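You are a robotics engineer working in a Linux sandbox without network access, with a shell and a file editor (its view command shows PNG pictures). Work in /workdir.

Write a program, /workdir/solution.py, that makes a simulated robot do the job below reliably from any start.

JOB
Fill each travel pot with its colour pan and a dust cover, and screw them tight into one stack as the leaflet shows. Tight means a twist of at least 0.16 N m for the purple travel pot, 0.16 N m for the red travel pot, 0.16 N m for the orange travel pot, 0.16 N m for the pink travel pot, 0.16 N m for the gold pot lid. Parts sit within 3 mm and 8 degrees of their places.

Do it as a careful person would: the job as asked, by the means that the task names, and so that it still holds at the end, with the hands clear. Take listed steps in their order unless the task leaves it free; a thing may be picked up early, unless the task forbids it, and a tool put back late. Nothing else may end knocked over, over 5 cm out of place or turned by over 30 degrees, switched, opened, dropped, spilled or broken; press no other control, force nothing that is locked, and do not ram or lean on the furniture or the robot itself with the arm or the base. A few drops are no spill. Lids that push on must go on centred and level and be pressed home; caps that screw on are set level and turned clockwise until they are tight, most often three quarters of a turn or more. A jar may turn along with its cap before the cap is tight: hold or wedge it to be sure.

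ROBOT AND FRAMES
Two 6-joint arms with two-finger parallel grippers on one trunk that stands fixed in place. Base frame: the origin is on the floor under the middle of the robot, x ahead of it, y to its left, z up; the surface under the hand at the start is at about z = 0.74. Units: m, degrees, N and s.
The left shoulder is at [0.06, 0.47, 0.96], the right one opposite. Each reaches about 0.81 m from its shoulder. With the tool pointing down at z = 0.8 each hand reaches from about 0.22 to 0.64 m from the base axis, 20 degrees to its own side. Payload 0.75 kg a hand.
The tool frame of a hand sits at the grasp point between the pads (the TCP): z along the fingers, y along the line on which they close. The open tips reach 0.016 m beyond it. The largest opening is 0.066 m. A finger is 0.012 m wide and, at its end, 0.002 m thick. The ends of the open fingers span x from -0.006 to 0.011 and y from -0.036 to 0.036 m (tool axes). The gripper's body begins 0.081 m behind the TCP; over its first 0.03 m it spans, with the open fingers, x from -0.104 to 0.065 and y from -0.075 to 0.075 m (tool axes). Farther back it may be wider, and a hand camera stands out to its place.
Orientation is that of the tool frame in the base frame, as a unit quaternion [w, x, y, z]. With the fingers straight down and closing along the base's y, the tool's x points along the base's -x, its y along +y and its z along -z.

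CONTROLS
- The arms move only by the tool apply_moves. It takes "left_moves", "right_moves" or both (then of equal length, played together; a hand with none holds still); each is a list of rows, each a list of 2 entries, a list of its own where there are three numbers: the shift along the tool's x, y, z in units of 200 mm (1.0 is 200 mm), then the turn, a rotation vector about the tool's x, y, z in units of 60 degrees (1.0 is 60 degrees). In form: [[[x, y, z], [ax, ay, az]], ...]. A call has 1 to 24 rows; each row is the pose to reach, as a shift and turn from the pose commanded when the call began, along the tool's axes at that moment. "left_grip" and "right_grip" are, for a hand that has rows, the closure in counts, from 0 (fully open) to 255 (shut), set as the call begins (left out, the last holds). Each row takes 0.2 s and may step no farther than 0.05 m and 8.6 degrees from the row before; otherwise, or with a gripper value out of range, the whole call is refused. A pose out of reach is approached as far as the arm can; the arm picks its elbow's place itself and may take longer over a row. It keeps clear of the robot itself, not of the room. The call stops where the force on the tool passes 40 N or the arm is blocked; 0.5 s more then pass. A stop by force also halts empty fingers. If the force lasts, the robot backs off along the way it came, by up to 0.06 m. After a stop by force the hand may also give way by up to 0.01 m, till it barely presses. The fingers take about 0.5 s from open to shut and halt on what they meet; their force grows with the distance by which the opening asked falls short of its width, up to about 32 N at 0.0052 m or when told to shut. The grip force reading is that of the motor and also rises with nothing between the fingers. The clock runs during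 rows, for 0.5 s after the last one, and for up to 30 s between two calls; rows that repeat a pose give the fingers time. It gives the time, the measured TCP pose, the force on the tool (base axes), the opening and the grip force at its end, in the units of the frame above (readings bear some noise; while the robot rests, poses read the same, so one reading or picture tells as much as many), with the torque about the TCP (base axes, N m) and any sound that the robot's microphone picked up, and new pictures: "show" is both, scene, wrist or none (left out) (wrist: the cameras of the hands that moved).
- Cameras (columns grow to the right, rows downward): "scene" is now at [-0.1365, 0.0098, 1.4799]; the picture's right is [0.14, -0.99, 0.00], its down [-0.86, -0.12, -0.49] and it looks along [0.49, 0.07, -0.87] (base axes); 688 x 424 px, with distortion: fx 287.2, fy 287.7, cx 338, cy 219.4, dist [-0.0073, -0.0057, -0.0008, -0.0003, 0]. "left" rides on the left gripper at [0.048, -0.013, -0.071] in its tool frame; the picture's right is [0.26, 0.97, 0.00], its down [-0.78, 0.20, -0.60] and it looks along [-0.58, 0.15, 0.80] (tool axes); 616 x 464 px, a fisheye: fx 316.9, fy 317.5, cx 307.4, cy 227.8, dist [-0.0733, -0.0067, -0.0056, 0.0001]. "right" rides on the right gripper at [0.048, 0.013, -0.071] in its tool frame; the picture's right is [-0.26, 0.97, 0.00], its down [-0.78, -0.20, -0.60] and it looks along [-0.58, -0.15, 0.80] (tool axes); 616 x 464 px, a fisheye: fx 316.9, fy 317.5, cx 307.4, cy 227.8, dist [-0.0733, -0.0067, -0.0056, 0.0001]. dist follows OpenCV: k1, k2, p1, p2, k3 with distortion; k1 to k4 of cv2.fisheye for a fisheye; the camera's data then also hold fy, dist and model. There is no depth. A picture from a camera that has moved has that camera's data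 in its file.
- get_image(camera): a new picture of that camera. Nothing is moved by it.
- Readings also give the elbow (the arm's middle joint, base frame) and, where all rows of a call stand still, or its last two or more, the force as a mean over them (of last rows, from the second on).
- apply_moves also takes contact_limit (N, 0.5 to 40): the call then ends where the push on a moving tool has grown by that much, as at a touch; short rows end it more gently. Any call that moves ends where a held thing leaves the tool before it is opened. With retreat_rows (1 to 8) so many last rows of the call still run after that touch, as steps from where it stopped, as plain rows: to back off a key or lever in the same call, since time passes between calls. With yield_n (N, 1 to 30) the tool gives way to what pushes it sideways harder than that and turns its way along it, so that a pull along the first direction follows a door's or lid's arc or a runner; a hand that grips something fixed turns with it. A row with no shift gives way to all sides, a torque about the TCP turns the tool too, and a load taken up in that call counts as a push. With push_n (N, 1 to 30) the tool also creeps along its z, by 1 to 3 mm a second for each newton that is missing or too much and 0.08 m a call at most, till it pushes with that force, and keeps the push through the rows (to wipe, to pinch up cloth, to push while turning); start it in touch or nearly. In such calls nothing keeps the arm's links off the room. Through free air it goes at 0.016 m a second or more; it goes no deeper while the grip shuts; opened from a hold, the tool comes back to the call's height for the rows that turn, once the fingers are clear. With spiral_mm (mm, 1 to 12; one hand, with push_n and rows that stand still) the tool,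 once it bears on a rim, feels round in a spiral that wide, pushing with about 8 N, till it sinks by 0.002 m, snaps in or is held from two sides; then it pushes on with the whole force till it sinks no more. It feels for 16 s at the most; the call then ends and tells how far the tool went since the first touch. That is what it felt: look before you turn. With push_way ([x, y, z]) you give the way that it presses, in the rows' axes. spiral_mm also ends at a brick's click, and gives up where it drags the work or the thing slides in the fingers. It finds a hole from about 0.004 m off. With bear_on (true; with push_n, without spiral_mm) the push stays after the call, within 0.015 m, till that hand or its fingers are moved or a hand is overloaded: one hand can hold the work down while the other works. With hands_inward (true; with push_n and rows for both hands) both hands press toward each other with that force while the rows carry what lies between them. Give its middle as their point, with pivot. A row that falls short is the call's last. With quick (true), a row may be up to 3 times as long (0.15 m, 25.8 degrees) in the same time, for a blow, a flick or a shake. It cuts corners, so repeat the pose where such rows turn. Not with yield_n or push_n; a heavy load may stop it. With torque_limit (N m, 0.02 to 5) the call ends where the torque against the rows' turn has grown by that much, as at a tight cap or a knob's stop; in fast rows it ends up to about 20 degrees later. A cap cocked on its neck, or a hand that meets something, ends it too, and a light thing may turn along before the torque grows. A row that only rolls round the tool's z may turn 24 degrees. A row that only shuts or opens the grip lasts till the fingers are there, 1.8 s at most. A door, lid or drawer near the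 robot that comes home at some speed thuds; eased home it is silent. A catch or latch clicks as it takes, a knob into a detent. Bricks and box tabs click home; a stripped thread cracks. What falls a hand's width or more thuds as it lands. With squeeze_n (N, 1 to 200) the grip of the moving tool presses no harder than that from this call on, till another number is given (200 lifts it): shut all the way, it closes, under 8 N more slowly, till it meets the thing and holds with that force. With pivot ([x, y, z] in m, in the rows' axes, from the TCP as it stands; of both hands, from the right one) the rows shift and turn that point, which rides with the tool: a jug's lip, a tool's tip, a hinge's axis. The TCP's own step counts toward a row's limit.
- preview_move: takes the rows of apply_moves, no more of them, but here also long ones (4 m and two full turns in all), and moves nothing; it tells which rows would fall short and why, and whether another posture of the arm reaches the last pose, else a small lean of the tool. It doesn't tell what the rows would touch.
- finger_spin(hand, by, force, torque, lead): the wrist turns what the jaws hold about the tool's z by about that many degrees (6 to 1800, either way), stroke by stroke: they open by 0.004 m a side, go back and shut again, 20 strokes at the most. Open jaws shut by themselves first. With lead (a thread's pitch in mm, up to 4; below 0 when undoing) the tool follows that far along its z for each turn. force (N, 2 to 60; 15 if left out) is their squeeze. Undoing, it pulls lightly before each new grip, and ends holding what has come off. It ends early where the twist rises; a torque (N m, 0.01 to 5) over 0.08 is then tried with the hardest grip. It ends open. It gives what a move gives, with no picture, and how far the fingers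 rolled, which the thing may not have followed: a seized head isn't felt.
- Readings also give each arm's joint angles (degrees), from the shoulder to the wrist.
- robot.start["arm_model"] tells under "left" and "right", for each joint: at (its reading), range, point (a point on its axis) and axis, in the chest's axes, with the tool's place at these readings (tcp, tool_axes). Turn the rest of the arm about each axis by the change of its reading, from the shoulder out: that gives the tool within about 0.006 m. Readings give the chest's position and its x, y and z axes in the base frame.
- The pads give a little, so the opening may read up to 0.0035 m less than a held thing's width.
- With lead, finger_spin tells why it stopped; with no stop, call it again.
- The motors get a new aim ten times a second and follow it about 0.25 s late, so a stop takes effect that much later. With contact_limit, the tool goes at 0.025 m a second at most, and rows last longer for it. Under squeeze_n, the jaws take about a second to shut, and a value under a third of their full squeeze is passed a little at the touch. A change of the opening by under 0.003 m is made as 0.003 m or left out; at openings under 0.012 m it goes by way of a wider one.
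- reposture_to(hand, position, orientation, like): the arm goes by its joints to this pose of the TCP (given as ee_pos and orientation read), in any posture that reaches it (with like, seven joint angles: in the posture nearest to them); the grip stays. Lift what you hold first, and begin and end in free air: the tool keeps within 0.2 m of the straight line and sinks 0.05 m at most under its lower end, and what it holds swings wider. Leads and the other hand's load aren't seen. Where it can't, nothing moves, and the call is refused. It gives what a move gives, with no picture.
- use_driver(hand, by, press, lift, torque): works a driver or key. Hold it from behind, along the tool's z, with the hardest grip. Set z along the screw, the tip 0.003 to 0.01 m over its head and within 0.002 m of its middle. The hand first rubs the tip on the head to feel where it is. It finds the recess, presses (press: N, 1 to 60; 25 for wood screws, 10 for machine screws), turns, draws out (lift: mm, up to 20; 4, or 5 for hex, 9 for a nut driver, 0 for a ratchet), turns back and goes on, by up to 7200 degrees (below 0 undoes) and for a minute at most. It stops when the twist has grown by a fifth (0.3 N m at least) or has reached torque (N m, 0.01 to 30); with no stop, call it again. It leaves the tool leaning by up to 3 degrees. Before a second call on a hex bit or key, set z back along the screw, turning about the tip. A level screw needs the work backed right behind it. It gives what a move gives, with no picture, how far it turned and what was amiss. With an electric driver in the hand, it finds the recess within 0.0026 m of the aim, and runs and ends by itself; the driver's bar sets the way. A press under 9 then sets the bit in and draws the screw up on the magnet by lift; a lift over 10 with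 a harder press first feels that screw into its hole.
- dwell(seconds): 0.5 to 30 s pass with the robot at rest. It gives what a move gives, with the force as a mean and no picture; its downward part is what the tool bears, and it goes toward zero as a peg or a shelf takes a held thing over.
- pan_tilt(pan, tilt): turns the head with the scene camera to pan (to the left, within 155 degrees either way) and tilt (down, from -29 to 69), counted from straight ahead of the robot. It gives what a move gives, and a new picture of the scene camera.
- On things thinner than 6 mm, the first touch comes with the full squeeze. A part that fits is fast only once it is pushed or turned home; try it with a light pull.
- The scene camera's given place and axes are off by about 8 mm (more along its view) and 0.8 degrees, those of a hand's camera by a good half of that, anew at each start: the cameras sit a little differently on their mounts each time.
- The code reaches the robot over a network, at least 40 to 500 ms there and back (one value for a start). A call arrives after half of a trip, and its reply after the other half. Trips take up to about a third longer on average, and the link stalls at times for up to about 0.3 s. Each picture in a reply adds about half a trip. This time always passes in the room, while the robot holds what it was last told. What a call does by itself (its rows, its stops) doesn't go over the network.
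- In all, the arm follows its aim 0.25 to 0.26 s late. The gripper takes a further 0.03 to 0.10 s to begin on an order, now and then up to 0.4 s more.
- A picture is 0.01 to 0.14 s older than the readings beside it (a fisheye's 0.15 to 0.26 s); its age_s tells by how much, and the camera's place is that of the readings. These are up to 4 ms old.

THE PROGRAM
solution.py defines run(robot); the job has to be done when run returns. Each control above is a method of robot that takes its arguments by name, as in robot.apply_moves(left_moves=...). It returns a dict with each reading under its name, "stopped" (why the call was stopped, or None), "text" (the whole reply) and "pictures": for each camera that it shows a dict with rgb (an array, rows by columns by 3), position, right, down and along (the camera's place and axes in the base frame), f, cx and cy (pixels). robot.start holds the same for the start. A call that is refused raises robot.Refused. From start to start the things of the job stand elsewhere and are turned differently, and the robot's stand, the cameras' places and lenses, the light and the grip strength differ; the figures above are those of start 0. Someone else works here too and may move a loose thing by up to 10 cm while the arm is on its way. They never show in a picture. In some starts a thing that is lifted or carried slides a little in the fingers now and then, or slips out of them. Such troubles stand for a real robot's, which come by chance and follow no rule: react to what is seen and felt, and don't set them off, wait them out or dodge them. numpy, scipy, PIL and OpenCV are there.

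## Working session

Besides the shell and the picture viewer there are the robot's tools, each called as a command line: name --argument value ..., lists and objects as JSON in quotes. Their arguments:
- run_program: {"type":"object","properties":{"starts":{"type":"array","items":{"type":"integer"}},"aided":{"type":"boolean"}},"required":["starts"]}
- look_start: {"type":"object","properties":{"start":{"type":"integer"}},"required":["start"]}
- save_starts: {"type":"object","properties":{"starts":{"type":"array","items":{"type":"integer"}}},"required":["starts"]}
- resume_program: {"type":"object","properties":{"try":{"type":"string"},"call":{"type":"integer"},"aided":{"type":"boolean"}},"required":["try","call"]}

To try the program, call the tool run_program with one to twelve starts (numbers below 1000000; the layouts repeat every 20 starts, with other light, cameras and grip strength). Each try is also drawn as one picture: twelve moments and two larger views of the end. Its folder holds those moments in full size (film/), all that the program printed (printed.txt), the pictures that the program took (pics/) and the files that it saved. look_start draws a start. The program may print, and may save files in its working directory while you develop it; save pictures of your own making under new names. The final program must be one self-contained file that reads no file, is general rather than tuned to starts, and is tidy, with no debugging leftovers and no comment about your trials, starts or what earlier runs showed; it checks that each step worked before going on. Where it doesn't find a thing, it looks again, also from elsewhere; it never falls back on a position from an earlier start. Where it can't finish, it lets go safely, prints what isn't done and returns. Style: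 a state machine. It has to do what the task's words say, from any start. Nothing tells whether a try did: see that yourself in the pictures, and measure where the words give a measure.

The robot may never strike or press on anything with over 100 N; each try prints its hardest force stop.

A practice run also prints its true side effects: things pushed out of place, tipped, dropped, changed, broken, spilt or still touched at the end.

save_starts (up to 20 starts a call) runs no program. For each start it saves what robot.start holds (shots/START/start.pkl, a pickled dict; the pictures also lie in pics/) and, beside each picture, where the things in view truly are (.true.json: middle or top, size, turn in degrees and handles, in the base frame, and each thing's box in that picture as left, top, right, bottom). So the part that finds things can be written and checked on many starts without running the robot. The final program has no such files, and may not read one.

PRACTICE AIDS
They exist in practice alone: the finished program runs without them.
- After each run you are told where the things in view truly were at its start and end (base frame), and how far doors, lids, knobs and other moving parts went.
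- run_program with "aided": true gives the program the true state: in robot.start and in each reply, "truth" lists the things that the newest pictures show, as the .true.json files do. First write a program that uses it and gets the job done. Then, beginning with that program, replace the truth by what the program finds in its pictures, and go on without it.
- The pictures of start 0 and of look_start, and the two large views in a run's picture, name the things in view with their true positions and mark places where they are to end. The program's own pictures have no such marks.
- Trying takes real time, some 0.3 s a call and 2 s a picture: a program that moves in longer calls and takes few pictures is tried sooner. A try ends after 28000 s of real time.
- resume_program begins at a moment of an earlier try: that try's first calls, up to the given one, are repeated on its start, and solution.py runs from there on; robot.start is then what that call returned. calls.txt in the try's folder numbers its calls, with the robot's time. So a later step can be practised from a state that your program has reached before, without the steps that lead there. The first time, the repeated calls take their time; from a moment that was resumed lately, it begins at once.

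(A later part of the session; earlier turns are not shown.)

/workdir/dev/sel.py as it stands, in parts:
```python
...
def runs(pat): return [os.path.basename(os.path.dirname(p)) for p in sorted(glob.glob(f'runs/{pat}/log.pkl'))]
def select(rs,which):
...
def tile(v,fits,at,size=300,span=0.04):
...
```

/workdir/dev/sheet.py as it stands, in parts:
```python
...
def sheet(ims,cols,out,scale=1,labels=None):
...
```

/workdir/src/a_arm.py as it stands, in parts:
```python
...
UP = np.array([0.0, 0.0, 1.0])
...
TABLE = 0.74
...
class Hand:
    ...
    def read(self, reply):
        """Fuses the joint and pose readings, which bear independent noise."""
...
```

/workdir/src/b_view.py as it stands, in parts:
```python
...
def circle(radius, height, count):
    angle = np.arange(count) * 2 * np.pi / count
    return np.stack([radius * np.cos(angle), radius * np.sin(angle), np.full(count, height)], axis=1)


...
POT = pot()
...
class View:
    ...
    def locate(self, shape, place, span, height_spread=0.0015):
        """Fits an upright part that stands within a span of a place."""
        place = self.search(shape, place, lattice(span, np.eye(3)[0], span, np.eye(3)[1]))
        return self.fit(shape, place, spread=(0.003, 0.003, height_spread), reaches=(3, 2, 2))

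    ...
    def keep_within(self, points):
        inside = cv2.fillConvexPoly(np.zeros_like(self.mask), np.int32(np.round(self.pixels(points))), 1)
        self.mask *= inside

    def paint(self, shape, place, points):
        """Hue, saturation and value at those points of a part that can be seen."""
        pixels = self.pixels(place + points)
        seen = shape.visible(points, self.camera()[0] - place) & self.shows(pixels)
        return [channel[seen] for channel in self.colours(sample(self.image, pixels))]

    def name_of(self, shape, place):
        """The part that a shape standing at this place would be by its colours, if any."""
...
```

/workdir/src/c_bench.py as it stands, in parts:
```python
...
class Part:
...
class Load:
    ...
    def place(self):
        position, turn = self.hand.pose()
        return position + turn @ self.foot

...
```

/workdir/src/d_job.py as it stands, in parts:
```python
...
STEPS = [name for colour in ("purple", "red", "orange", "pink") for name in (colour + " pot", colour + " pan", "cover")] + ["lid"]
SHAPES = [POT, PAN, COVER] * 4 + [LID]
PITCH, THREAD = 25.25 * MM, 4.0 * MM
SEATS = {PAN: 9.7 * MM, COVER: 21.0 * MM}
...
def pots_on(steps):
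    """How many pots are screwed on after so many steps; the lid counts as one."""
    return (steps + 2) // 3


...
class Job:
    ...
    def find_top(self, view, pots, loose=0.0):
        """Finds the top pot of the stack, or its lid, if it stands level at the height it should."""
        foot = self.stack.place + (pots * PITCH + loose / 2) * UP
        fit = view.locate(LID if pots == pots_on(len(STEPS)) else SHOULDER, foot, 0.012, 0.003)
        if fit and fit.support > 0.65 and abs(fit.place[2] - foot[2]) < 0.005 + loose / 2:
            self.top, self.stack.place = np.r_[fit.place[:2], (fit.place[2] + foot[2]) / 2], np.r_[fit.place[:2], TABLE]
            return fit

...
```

View /workdir/view/b.png

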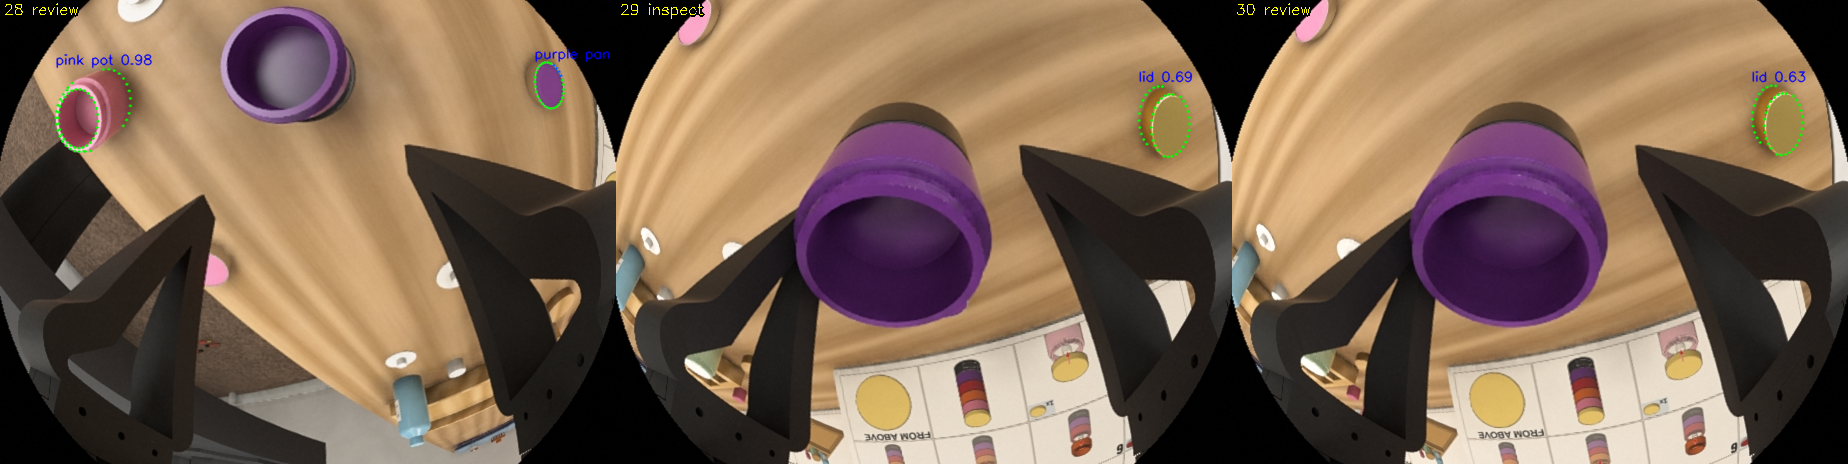

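View /workdir/view/a.png

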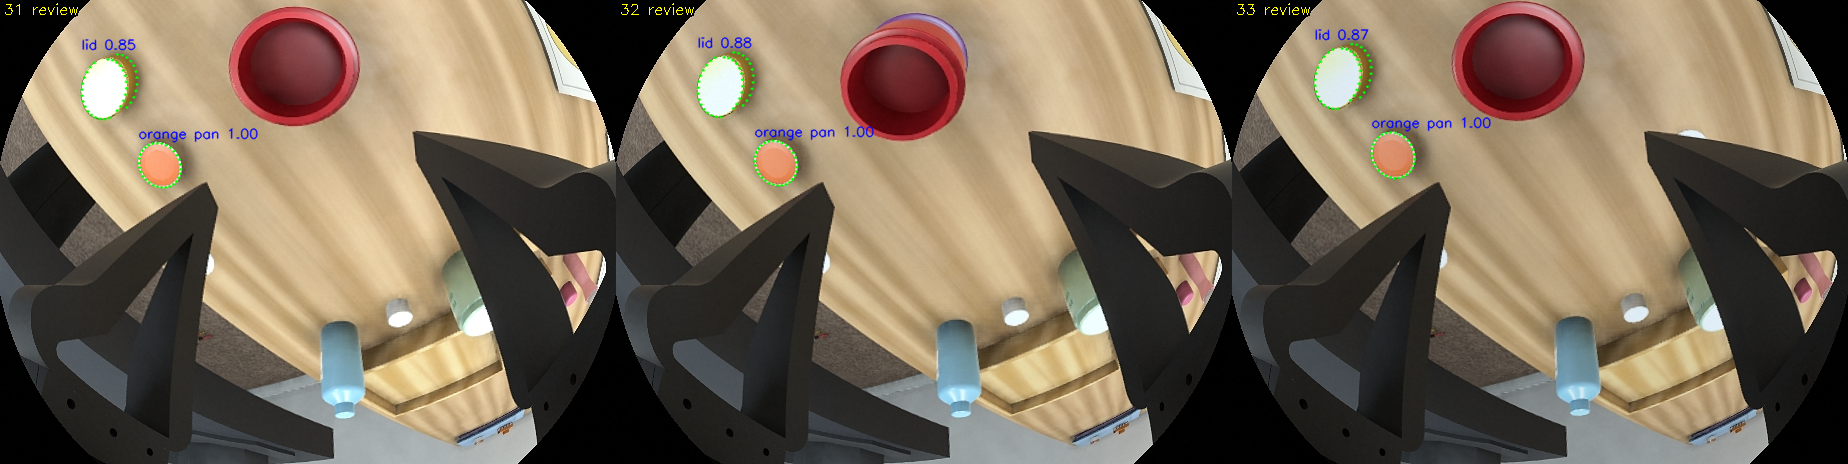

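```bash
cd /workdir && python3 dev/sum.py 024_start5 | tail -62 | cut -c1-220; n=$(grep -n "^FILL 11" runs/024_start5/trace.txt | head -1 | cut -d: -f1); sed -n $((n-14)),$((n+30))p runs/024_start5/trace.txt | cut -c1-200
```

```text
RUN_DOWN6 R0.1
HOLD6
TIGHTEN6 | 0.6 0.5 0.5 0.3 0.5 0.6 0.3 0.5 0.5 0.6 0.3 0.6 1.9 2.0 2.0 4.3
SET_DOWN6
INSPECT6 top1.00(-1.1,0.0,-0.6)
PICK7 right orange pan part1.00(0.9,-1.9,2.1)
FILL7 held0.98 d(0.5,-0.8) a(-0.8,-1.2) top0.91(0.2,0.1,-0.7)
INSPECT7 top0.87(1.0,0.7,-0.9) fill1.00(1.3,0.7,10.3)
PICK8 right cover part1.00(0.7,-0.2,1.3)
FILL8 held0.79 d(-0.4,-1.2) a(0.5,0.2) top0.91(0.5,0.9,2.0)
INSPECT8 top0.97(-1.0,-1.5,-0.2) fill0.94(-0.5,-0.6,20.9)
PICK9 right pink pot part0.92(-1.3,-0.2,-0.1)
SET_ON9 held0.97 d(-0.8,-0.2) a(0.4,0.1) top0.80(-0.5,-0.2,-0.7)
RUN_DOWN9 R0.1
HOLD9
TIGHTEN9 | 0.6 0.7 0.8 0.6 0.6 0.6 0.4 0.4 0.6 0.4 0.4 0.4 0.9 2.3 2.2 4.7
SET_DOWN9
INSPECT9 top0.85(-2.5,1.5,-1.2)
PICK10 right pink pan part1.00(1.4,-0.8,1.9)
FILL10 held0.84 d(-0.1,-1.1) a(0.5,-0.8) top0.90(0.9,0.1,-0.2)
INSPECT10 top0.87(0.4,0.5,-1.7) fill0.92(-0.7,-0.2,11.3)
STAGE11 cover
PICK11 right cover part1.00(0.2,-0.1,1.3)
PUT11 right held0.91 d(-1.5,0.2) a(2.3,1.8)
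PICK11 right cover part1.00(1.0,2.0,1.4)
FILL11 held0.89 d(1.2,-1.0) a(0.3,1.3) top0.94(-0.6,-0.7,1.1)
INSPECT11 top0.83(0.3,0.3,1.2) NOTE find_filling failed TROUBLE the cover is not in its place
RECOVER11
FREE11 right
REVIEW11 NOTE find_stray failed top0.86(-1.1,-1.1,-1.1) NOTE find_filling failed
SEARCH11
NUDGE11 TROUBLE the cover is not found
RECOVER11
FREE11 right
REVIEW11 TROUBLE no proper hold
RECOVER11
FREE11 right
REVIEW11 TROUBLE no proper hold
RECOVER11
FREE11 right
REVIEW11 TROUBLE no proper hold
RECOVER11
FREE11 right
REVIEW11 TROUBLE no proper hold
RECOVER11
FREE11 right
REVIEW11 TROUBLE no proper hold
RECOVER11
FREE11 right
REVIEW11 NOTE find_stray failed top0.87(-0.3,-0.1,-1.8) fill0.94(-0.1,0.3,22.1)
SEARCH12 NOTE [('lid', [433, 65]), ('black pot', [443, -87])]
STAGE12 lid
PICK12 left lid part0.80(0.6,1.4,-0.4)
PUT12 left held0.95 d(-1.1,1.2) a(-0.0,0.3)
PICK12 right lid part0.85(0.0,-1.4,-1.3)
SET_ON12 held1.00 d(-2.6,1.6) a(0.6,-0.1) top0.96(-0.1,0.0,-0.9)
RUN_DOWN12 R0.3
HOLD12
TIGHTEN12 | 0.5 0.4 0.6 0.7 0.4 0.5 0.4 0.5 0.4 0.4 0.6 0.5 0.5 0.6 2.0 2.2 | 2.5 4.0
SET_DOWN12
INSPECT12 top0.94(-0.6,-1.0,-0.1)
FINISH13
     miss [-0.03  0.32 -3.24 -0.21 -0.24] lag [ 0.   -0.4   0.18 -0.12  0.07 -0.12]
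FETCH 11  real 1193
PICK 11 right cover real 1193
  #374 714.6 r st [ 539.11 -208.71  806.84    0.01   -0.05] w 66.0 F [9.1, 5.9, -1.7] M [-0.11, 0.2, -0.03]  
     miss [-0.89  1.29 -0.66  0.01 -0.05] lag [-0.1  -0.05 -0.02 -0.11  0.03  0.07]
   view 55 right cover [443 -92 842] t0 y105 | pink pan [442 -91 856] t0 y-141 | pink pot [443 -91 857] t0 y-122
   find_part: support 1.00 [ 541.02 -208.04  741.35] moved [1.02 1.96 1.35]
  #375 716.6 r st [ 542.83 -207.17  762.99   -0.1     0.38] w 27.0 F [-0.7, -0.9, -0.7] M [0.16, -0.23, 0.02]  
     miss [ 1.81  0.87  2.81 -0.1   0.38] lag [ 0.05  0.12  0.32 -0.11 -0.07 -0.02]
  #376 718.0 r st [ 540.74 -207.5   760.99   -0.17   -0.21] w 27.0 F [-7.5, -3.8, -0.8] M [0.08, -0.18, 0.05]  
     miss [-0.27  0.54  0.81 -0.17 -0.21] lag [ 0.   -0.08  0.33 -0.2  -0.46 -0.  ]
  #377 718.9 r st [ 540.62 -207.16  761.08   -0.25   -0.2 ] w 10.5 F [1.2, 0.7, -0.4] M [-0.07, 0.0, 0.02]  
  #378 721.0 r st [ 540.26 -206.31  784.18   -0.27    0.  ] w 10.5 F [2.2, 2.1, -2.1] M [0.15, -0.11, 0.02]  
     miss [-0.36  0.85 -1.91 -0.02  0.2 ] lag [-0.03 -0.04 -0.31 -0.21  0.49  0.13]
FILL 11  real 1204
  #379 724.1 r st [475.61 -86.28 914.1  -44.94  -0.28] w 10.5 F [2.8, 2.7, -1.5] M [-0.11, -0.02, 0.0]  
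     miss [ 0.57  0.69 -0.61  0.06 -0.28] lag [ 0.04 -0.61  1.2  -0.17 -0.65  0.1 ]
   view 56 right pink pan [442 -91 856] t0 y-141 | pink pot [443 -91 857] t0 y-122 | cover [473 -91 899] t0 y15
   held: support 0.89 foot [ 1.24 -0.03 19.44] d [ 1.24 -0.03 -0.96] axis [0.52 1.62] was [0.2  0.28]
   find_top: support 0.94 [444.49 -86.47 842.06] moved [-0.57 -0.66  1.06]
  #380 726.2 r st [444.68 -86.1  889.59 -45.09  -0.38] w 10.5 F [6.0, 5.8, -2.3] M [0.15, -0.21, -0.03]  
     miss [-1.05  0.34 -5.68 -0.09 -0.38] lag [-0.03 -0.38 -0.27 -0.18  0.32  0.  ]
  #381 727.7 r st [446.89 -85.49 898.71 -45.16   0.18] w 10.5 F [7.0, 7.1, 1.6] M [-0.21, 0.13, -0.02]  
     miss [ 1.16  0.95  3.44 -0.16  0.18] lag [ 0.08  0.11  0.4  -0.16 -0.15 -0.08]
  #382 729.0 r st [446.25 -85.92 897.04 -45.08   0.  ] w 10.5 F [-3.7, -4.7, -1.6] M [0.1, -0.16, 0.05]  
     miss [ 0.52  0.52  1.77 -0.08  0.  ] lag [ 0.06  0.03  0.28 -0.18 -0.13  0.01]
  #383 730.4 r st [445.04 -85.69 894.95 -45.27  -0.28] w 10.5 F [-4.2, -6.6, -1.9] M [0.17, -0.18, 0.02]  
     miss [-0.69  0.75 -0.32 -0.27 -0.28] lag [-0.04 -0.23  0.37 -0.17 -0.36 -0.19]
  #384 731.8 r st [445.19 -85.73 892.59 -45.28  -0.14] w 10.5 F [10.5, 11.3, 0.3] M [-0.22, 0.16, 0.02]  
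     miss [-0.54  0.71 -2.68 -0.28 -0.14] lag [-0.03 -0.16 -0.23 -0.17  0.32 -0.19]
  #385 733.2 r st [444.62 -86.43 895.59 -45.13  -0.16] w 10.5 F [3.1, 2.8, -1.0] M [-0.18, 0.15, -0.05]  
     miss [-1.11  0.01  0.32 -0.13 -0.16] lag [-0.05  0.08 -0.09 -0.08 -0.14 -0.09]
  #386 734.7 r st [445.55 -85.64 886.9  -45.14   0.03] w 10.2 F [-0.3, 0.0, -1.4] M [0.13, -0.14, 0.04]  
     miss [-0.18  0.8   1.93 -0.14  0.03] lag [-0.02  0.09  0.19 -0.08 -0.15 -0.1 ]
  #387 736.0 r st [445.59 -85.75 886.41 -45.14   0.04] w 19.2 F [1.0, 1.3, -1.2] M [0.2, -0.19, 0.02]  
  #388 737.7 r st [445.93 -85.25 909.37 -45.12  -0.01] w 19.2 F [-1.2, -2.2, -2.4] M [0.11, -0.14, 0.02]  
     miss [ 0.33  0.51 -0.04  0.02 -0.05] lag [ 0.03 -0.13  0.21 -0.11 -0.06  0.07]
INSPECT 11  real 1231
  #389 739.5 r st [475.1  -87.04 922.85 -45.11   0.21] w 66.0 F [-9.5, -9.6, -1.6] M [0.05, -0.14, 0.0]  
     miss [ 0.63  0.59  6.55 -0.11  0.21] lag [ 0.02  0.06  1.12 -0.06 -0.73 -0.08]
   view 57 right pink pan [442 -91 856] t0 y-141 | pink pot [443 -91 857] t0 y-122 | cover [443 -90 867] t0 y17
   find_top: support 0.83 [444.76 -86.12 842.18] moved [0.27 0.35 1.18]
NOTE find_filling failed
TROUBLE the cover is not in its place
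RECOVER 11  real 1236
```

```bash
cd /workdir && sed -n '/^RECOVER 11/,/^SEARCH 12/p' runs/024_start5/trace.txt | grep "view\|find_\|TROUBLE\|w [0-9]\.\|NOTE\|^[A-Z]" | grep -v "^RECOVER\|^FREE" | cut -c1-170 | head -70; cat > dev/t1.py <<'EOF'
exec(open('dev/sel.py').read())
ims=[];names=[]
for v in select(['024_start5'],lambda k,v:v['done']==11 and v['tag'] in('inspect','review')):
    c=[t for t in v.T if t[0]=='cover'][0]
    ims.append(tile(v,[],c[1],300,0.035)); names.append(v.id)
sheet(ims,4,'view/a.png',1,names)
EOF
python3 dev/t1.py
```

```text
REVIEW 11  real 1239
   view 58 right pink pan [442 -91 856] t0 y-141 | pink pot [443 -91 857] t0 y-122 | cover [443 -90 867] t0 y17
NOTE find_stray failed
   find_top: support 0.86 [443.67 -87.21 839.85] moved [-1.1  -1.09 -1.15]
NOTE find_filling failed
SEARCH 11  real 1243
   view 59 left pink pan [442 -91 856] t0 y-141 | pink pot [443 -91 857] t0 y-122 | cover [443 -90 867] t0 y17
   view 60 left pink pan [442 -91 856] t0 y-141 | pink pot [443 -91 857] t0 y-122 | cover [443 -90 867] t0 y17
   view 61 left pink pan [442 -91 856] t0 y-141 | pink pot [443 -91 857] t0 y-122 | cover [443 -90 867] t0 y17
   view 62 left pink pan [442 -91 856] t0 y-141 | pink pot [443 -91 857] t0 y-122 | cover [443 -90 867] t0 y17
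   view 63 left pink pan [442 -91 856] t0 y-141 | pink pot [443 -91 857] t0 y-122 | cover [443 -90 867] t0 y17
   view 64 right pink pan [442 -91 856] t0 y-141 | pink pot [443 -91 857] t0 y-122 | cover [443 -90 867] t0 y17
   view 65 right pink pan [442 -91 856] t0 y-141 | pink pot [443 -91 857] t0 y-122 | cover [443 -90 867] t0 y17
   view 66 right pink pan [442 -91 856] t0 y-141 | pink pot [443 -91 857] t0 y-122 | cover [443 -90 867] t0 y17
   view 67 right pink pan [442 -91 856] t0 y-141 | pink pot [443 -91 857] t0 y-122 | cover [443 -90 867] t0 y17
   view 68 right pink pan [442 -91 856] t0 y-141 | pink pot [443 -91 857] t0 y-122 | cover [443 -90 867] t0 y17
   view 69 left pink pan [442 -91 856] t0 y-141 | pink pot [443 -91 857] t0 y-122 | cover [443 -90 867] t0 y17
   view 70 left pink pan [442 -91 856] t0 y-141 | pink pot [443 -91 857] t0 y-122 | cover [443 -90 867] t0 y17
   view 71 left pink pan [442 -91 856] t0 y-141 | pink pot [443 -91 857] t0 y-122 | cover [443 -90 867] t0 y17
   view 72 left pink pan [442 -91 856] t0 y-141 | pink pot [443 -91 857] t0 y-122 | cover [443 -90 867] t0 y17
   view 73 right pink pan [442 -91 856] t0 y-141 | pink pot [443 -91 857] t0 y-122 | cover [443 -90 867] t0 y17
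   view 74 right pink pan [442 -91 856] t0 y-141 | pink pot [443 -91 857] t0 y-122 | cover [443 -90 867] t0 y17
   view 75 right pink pan [442 -91 856] t0 y-141 | pink pot [443 -91 857] t0 y-122 | cover [443 -90 867] t0 y17
   view 76 right pink pan [442 -91 856] t0 y-141 | pink pot [443 -91 857] t0 y-122 | cover [443 -90 867] t0 y17
NUDGE 11  real 1399
TROUBLE the cover is not found
REVIEW 11  real 1432
   view 77 right pink pan [442 -91 856] t0 y-141 | pink pot [443 -91 857] t0 y-122 | cover [443 -90 867] t0 y17
   find_stray: support 1.00 [444.14 -87.74 875.47] moved [ 0.48 -0.53  3.17]
  #445 893.6 r st [444.18 -87.86 895.37  90.05  -0.05] w 0.0 F [3.4, 1.8, -0.3] M [0.03, 0.07, -0.03]  
TROUBLE no proper hold
  #446 894.5 r st [444.07 -87.82 895.67  90.05  -0.04] w 8.1 F [3.5, 2.4, 0.1] M [0.01, 0.07, 0.01]  
  #447 896.3 r st [443.47 -87.81 932.07  90.14  -0.06] w 8.1 F [6.1, 6.4, 1.8] M [-0.15, 0.11, -0.04]  
  #448 897.0 r st [443.2  -88.07 933.25  90.14  -0.06] w 8.1 F [-7.1, -7.4, -3.5] M [0.22, -0.17, 0.01]  
REVIEW 11  real 1459
   view 78 right pink pan [442 -91 856] t0 y-141 | pink pot [443 -91 857] t0 y-122 | cover [443 -90 867] t0 y17
   find_stray: support 1.00 [443.78 -87.8  875.42] moved [ 0.12 -0.59  3.12]
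  #455 907.4 r st [444.95 -87.41 897.54  89.96  -0.05] w 0.0 F [7.1, 7.6, 1.5] M [-0.1, 0.11, -0.01]  
TROUBLE no proper hold
  #456 908.6 r st [444.95 -87.41 897.54  89.96  -0.05] w 8.1 F [2.3, 1.2, -0.7] M [-0.04, 0.01, -0.02]  
  #457 910.5 r st [444.92 -87.21 934.13  89.97  -0.13] w 8.1 F [-4.6, -5.2, -2.6] M [0.14, -0.11, 0.02]  
  #458 911.3 r st [444.56 -87.42 936.77  89.96  -0.13] w 8.1 F [-7.8, -8.5, -3.4] M [0.18, -0.18, 0.03]  
REVIEW 11  real 1480
   view 79 right pink pan [442 -91 856] t0 y-141 | pink pot [443 -91 857] t0 y-122 | cover [443 -90 867] t0 y17
   find_stray: support 1.00 [443.46 -88.23 876.2 ] moved [-0.2  -1.01  3.9 ]
  #463 918.9 r st [443.29 -88.23 896.5   90.     0.06] w 0.0 F [-1.7, -2.2, -2.6] M [0.17, -0.18, 0.01]  
TROUBLE no proper hold
  #464 919.9 r st [443.96 -88.99 896.48  90.15  -0.24] w 8.1 F [3.2, 2.8, 0.0] M [0.06, 0.07, -0.01]  
  #465 921.7 r st [444.52 -88.41 932.9   90.27  -0.36] w 8.1 F [-1.0, -0.8, -0.7] M [0.09, -0.02, 0.0]  
  #466 922.4 r st [444.01 -88.82 933.41  90.26  -0.36] w 8.1 F [-7.0, -8.2, -2.4] M [0.14, -0.21, 0.01]  
REVIEW 11  real 1494
   view 80 right pink pan [442 -91 856] t0 y-141 | pink pot [443 -91 857] t0 y-122 | cover [443 -90 867] t0 y17
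   find_stray: support 1.00 [443.72 -88.1  875.45] moved [ 0.05 -0.89  3.15]
  #472 931.4 r st [443.76 -88.51 895.17  89.85  -0.05] w 0.0 F [-0.2, 0.5, -2.5] M [0.22, -0.17, 0.03]  
TROUBLE no proper hold
  #473 932.4 r st [443.86 -88.25 896.92  89.85  -0.05] w 8.1 F [-8.0, -7.5, -2.5] M [0.17, -0.23, 0.02]  
  #474 934.1 r st [442.75 -89.12 931.01  89.84  -0.04] w 8.1 F [3.3, 4.7, -0.1] M [-0.16, 0.14, 0.0]  
  #475 934.9 r st [442.72 -89.22 932.38  89.85  -0.05] w 8.1 F [-6.9, -6.5, -3.1] M [0.2, -0.11, 0.03]  
REVIEW 11  real 1513
   view 81 right pink pan [442 -91 856] t0 y-141 | pink pot [443 -91 857] t0 y-122 | cover [443 -90 867] t0 y17
   find_stray: support 0.77 [444.57 -86.92 875.71] moved [0.9  0.29 3.41]
  #479 941.2 r st [444.57 -86.64 897.64  89.94  -0.05] w 0.0 F [-7.2, -7.8, -3.2] M [0.16, -0.21, 0.04]  
TROUBLE no proper hold
  #480 942.1 r st [445.68 -86.76 897.56  89.95  -0.26] w 8.1 F [6.4, 7.4, 0.8] M [-0.12, 0.22, -0.02]  
  #481 944.0 r st [445.9  -86.71 932.81  89.96  -0.36] w 8.1 F [1.9, 2.0, -0.6] M [0.06, -0.08, 0.03]  
  #482 944.8 r st [445.41 -87.17 932.95  89.96  -0.36] w 8.1 F [-4.9, -5.4, -2.9] M [0.15, -0.17, 0.05]  
REVIEW 11  real 1527
   view 82 right pink pan [442 -91 856] t0 y-141 | pink pot [443 -91 857] t0 y-122 | cover [443 -90 867] t0 y17
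NOTE find_stray failed
   find_top: support 0.87 [443.36 -87.29 839.17] moved [-0.31 -0.08 -1.83]
```

View /workdir/view/a.png

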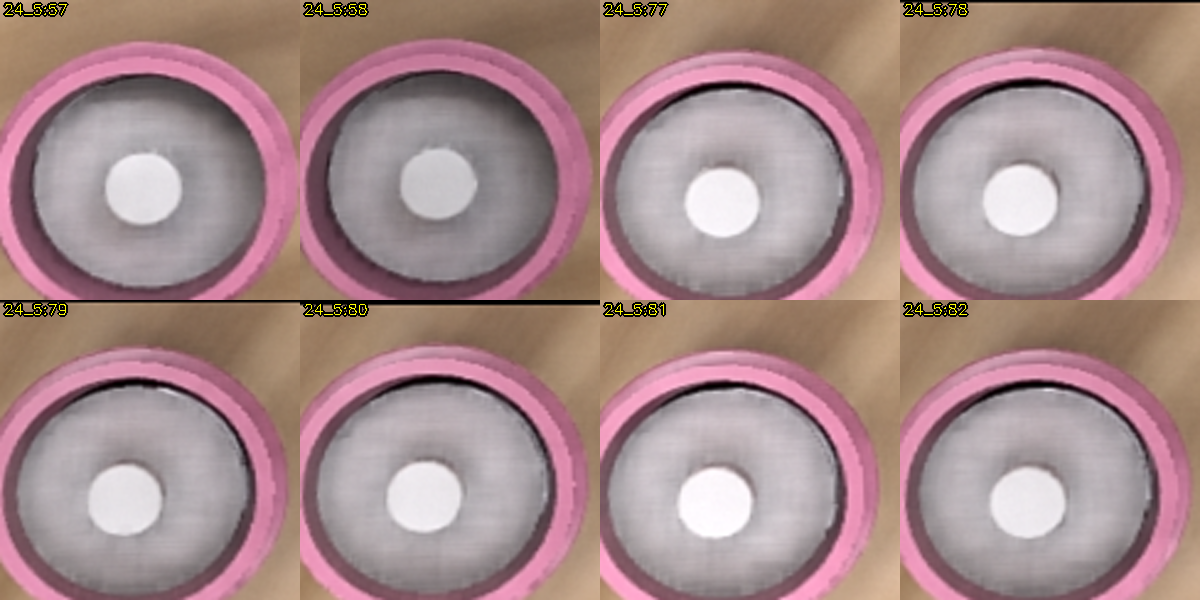

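```bash
cd /workdir && cat > dev/t2.py <<'EOF'
exec(open('dev/sel.py').read())
from collections import defaultdict
R=defaultdict(list)
class J(Job):
    def __init__(s): pass
for v in select(runs('023_*')+runs('024_*'),lambda k,v:v['done'] is not None and v['done']<12 and SHAPES[v['done']] in SEATS and v['tag'] in('inspect',)):
    j=J(); j.done=v.log['done']; j.stack=Part('s',POT,v.log['stack'].copy())
    ft=j.find_top(v,pots_on(j.done+1))
    if not ft: print(v.id,'no top'); continue
    shape=SHAPES[j.done]; v.keep_within(j.top+circle(0.0185,POT.height,40)); seat=j.top+SEATS[shape]*UP
    fit=v.locate(shape,seat,0.002,0.003)
    if not fit: print(v.id,'no fit'); continue
    h,s,val=v.paint(shape,fit.place,shape.paint)
    row=(ft.support,1000*(ft.place[2]-TABLE-pots_on(j.done+1)*PITCH),fit.support,1000*(fit.place[2]-seat[2]),len(h),np.percentile(h[:16],30),np.percentile(s,25),np.percentile(s,75),np.percentile(val,25))
    R[STEPS[j.done]].append(row)
    if v.name_of(shape,fit.place)!=STEPS[j.done] or fit.support<0.75 or abs(row[3])>3 or ft.support<0.75: print(v.id,STEPS[j.done],np.round(row,2))
np.set_printoptions(precision=2)
for n,r in R.items(): r=np.array(r); print(n,len(r),'\n min',r.min(0),'\n  5%',np.percentile(r,5,axis=0),'\n med',np.median(r,0),'\n max',r.max(0))
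EOF
python3 dev/t2.py
```

```text
24_5:57 cover [ 0.8  1.2  1.   2.5 32.  18.8  0.1  0.1  0.5]
24_9:60 orange pan [ 0.8  2.4  1.   3.8 32.  13.4  0.6  0.7  0.8]
purple pan 19 
 min [  0.84  -1.31   0.98  -1.    32.   -75.29   0.27   0.41   0.31] 
  5% [  0.85  -1.11   1.     0.06  32.   -73.57   0.28   0.42   0.32] 
 med [  0.93  -0.11   1.     0.79  32.   -70.31   0.33   0.5    0.35] 
 max [  1.     1.64   1.     1.57  32.   -67.5    0.44   0.56   0.4 ]
cover 65 
 min [ 0.77 -2.38  0.8  -0.82 32.   17.03  0.05  0.06  0.54] 
  5% [ 0.81 -1.45  0.86 -0.59 32.   18.96  0.06  0.08  0.64] 
 med [ 0.92 -0.27  0.98 -0.03 32.   25.87  0.1   0.12  0.71] 
 max [ 1.    1.34  1.    2.54 32.   31.47  0.15  0.17  0.81]
red pan 17 
 min [ 0.92 -1.71  0.97  0.24 32.   -2.21  0.45  0.59  0.41] 
  5% [ 0.93 -1.25  0.97  0.33 32.   -2.1   0.46  0.61  0.41] 
 med [ 0.95 -0.19  1.    0.88 32.   -1.47  0.5   0.7   0.47] 
 max [ 1.    1.56  1.    1.9  32.   -0.64  0.63  0.77  0.57]
orange pan 17 
 min [ 0.75 -1.31  0.89  0.21 32.   13.04  0.58  0.67  0.51] 
  5% [ 0.82 -1.31  0.89  0.38 32.   13.11  0.59  0.69  0.57] 
 med [ 0.86 -0.17  1.    1.28 32.   14.6   0.65  0.79  0.64] 
 max [ 0.98  2.35  1.    3.78 32.   15.96  0.75  0.83  0.77]
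pink pan 16 
 min [  0.77  -2.84   0.9    0.47  32.   -17.69   0.39   0.43   0.52] 
  5% [  0.8   -2.79   0.92   0.72  32.   -17.26   0.39   0.43   0.53] 
 med [  0.9   -1.59   1.     1.45  32.   -15.76   0.44   0.51   0.64] 
 max [  0.98   1.     1.     2.8   32.   -14.22   0.51   0.53   0.77]
```

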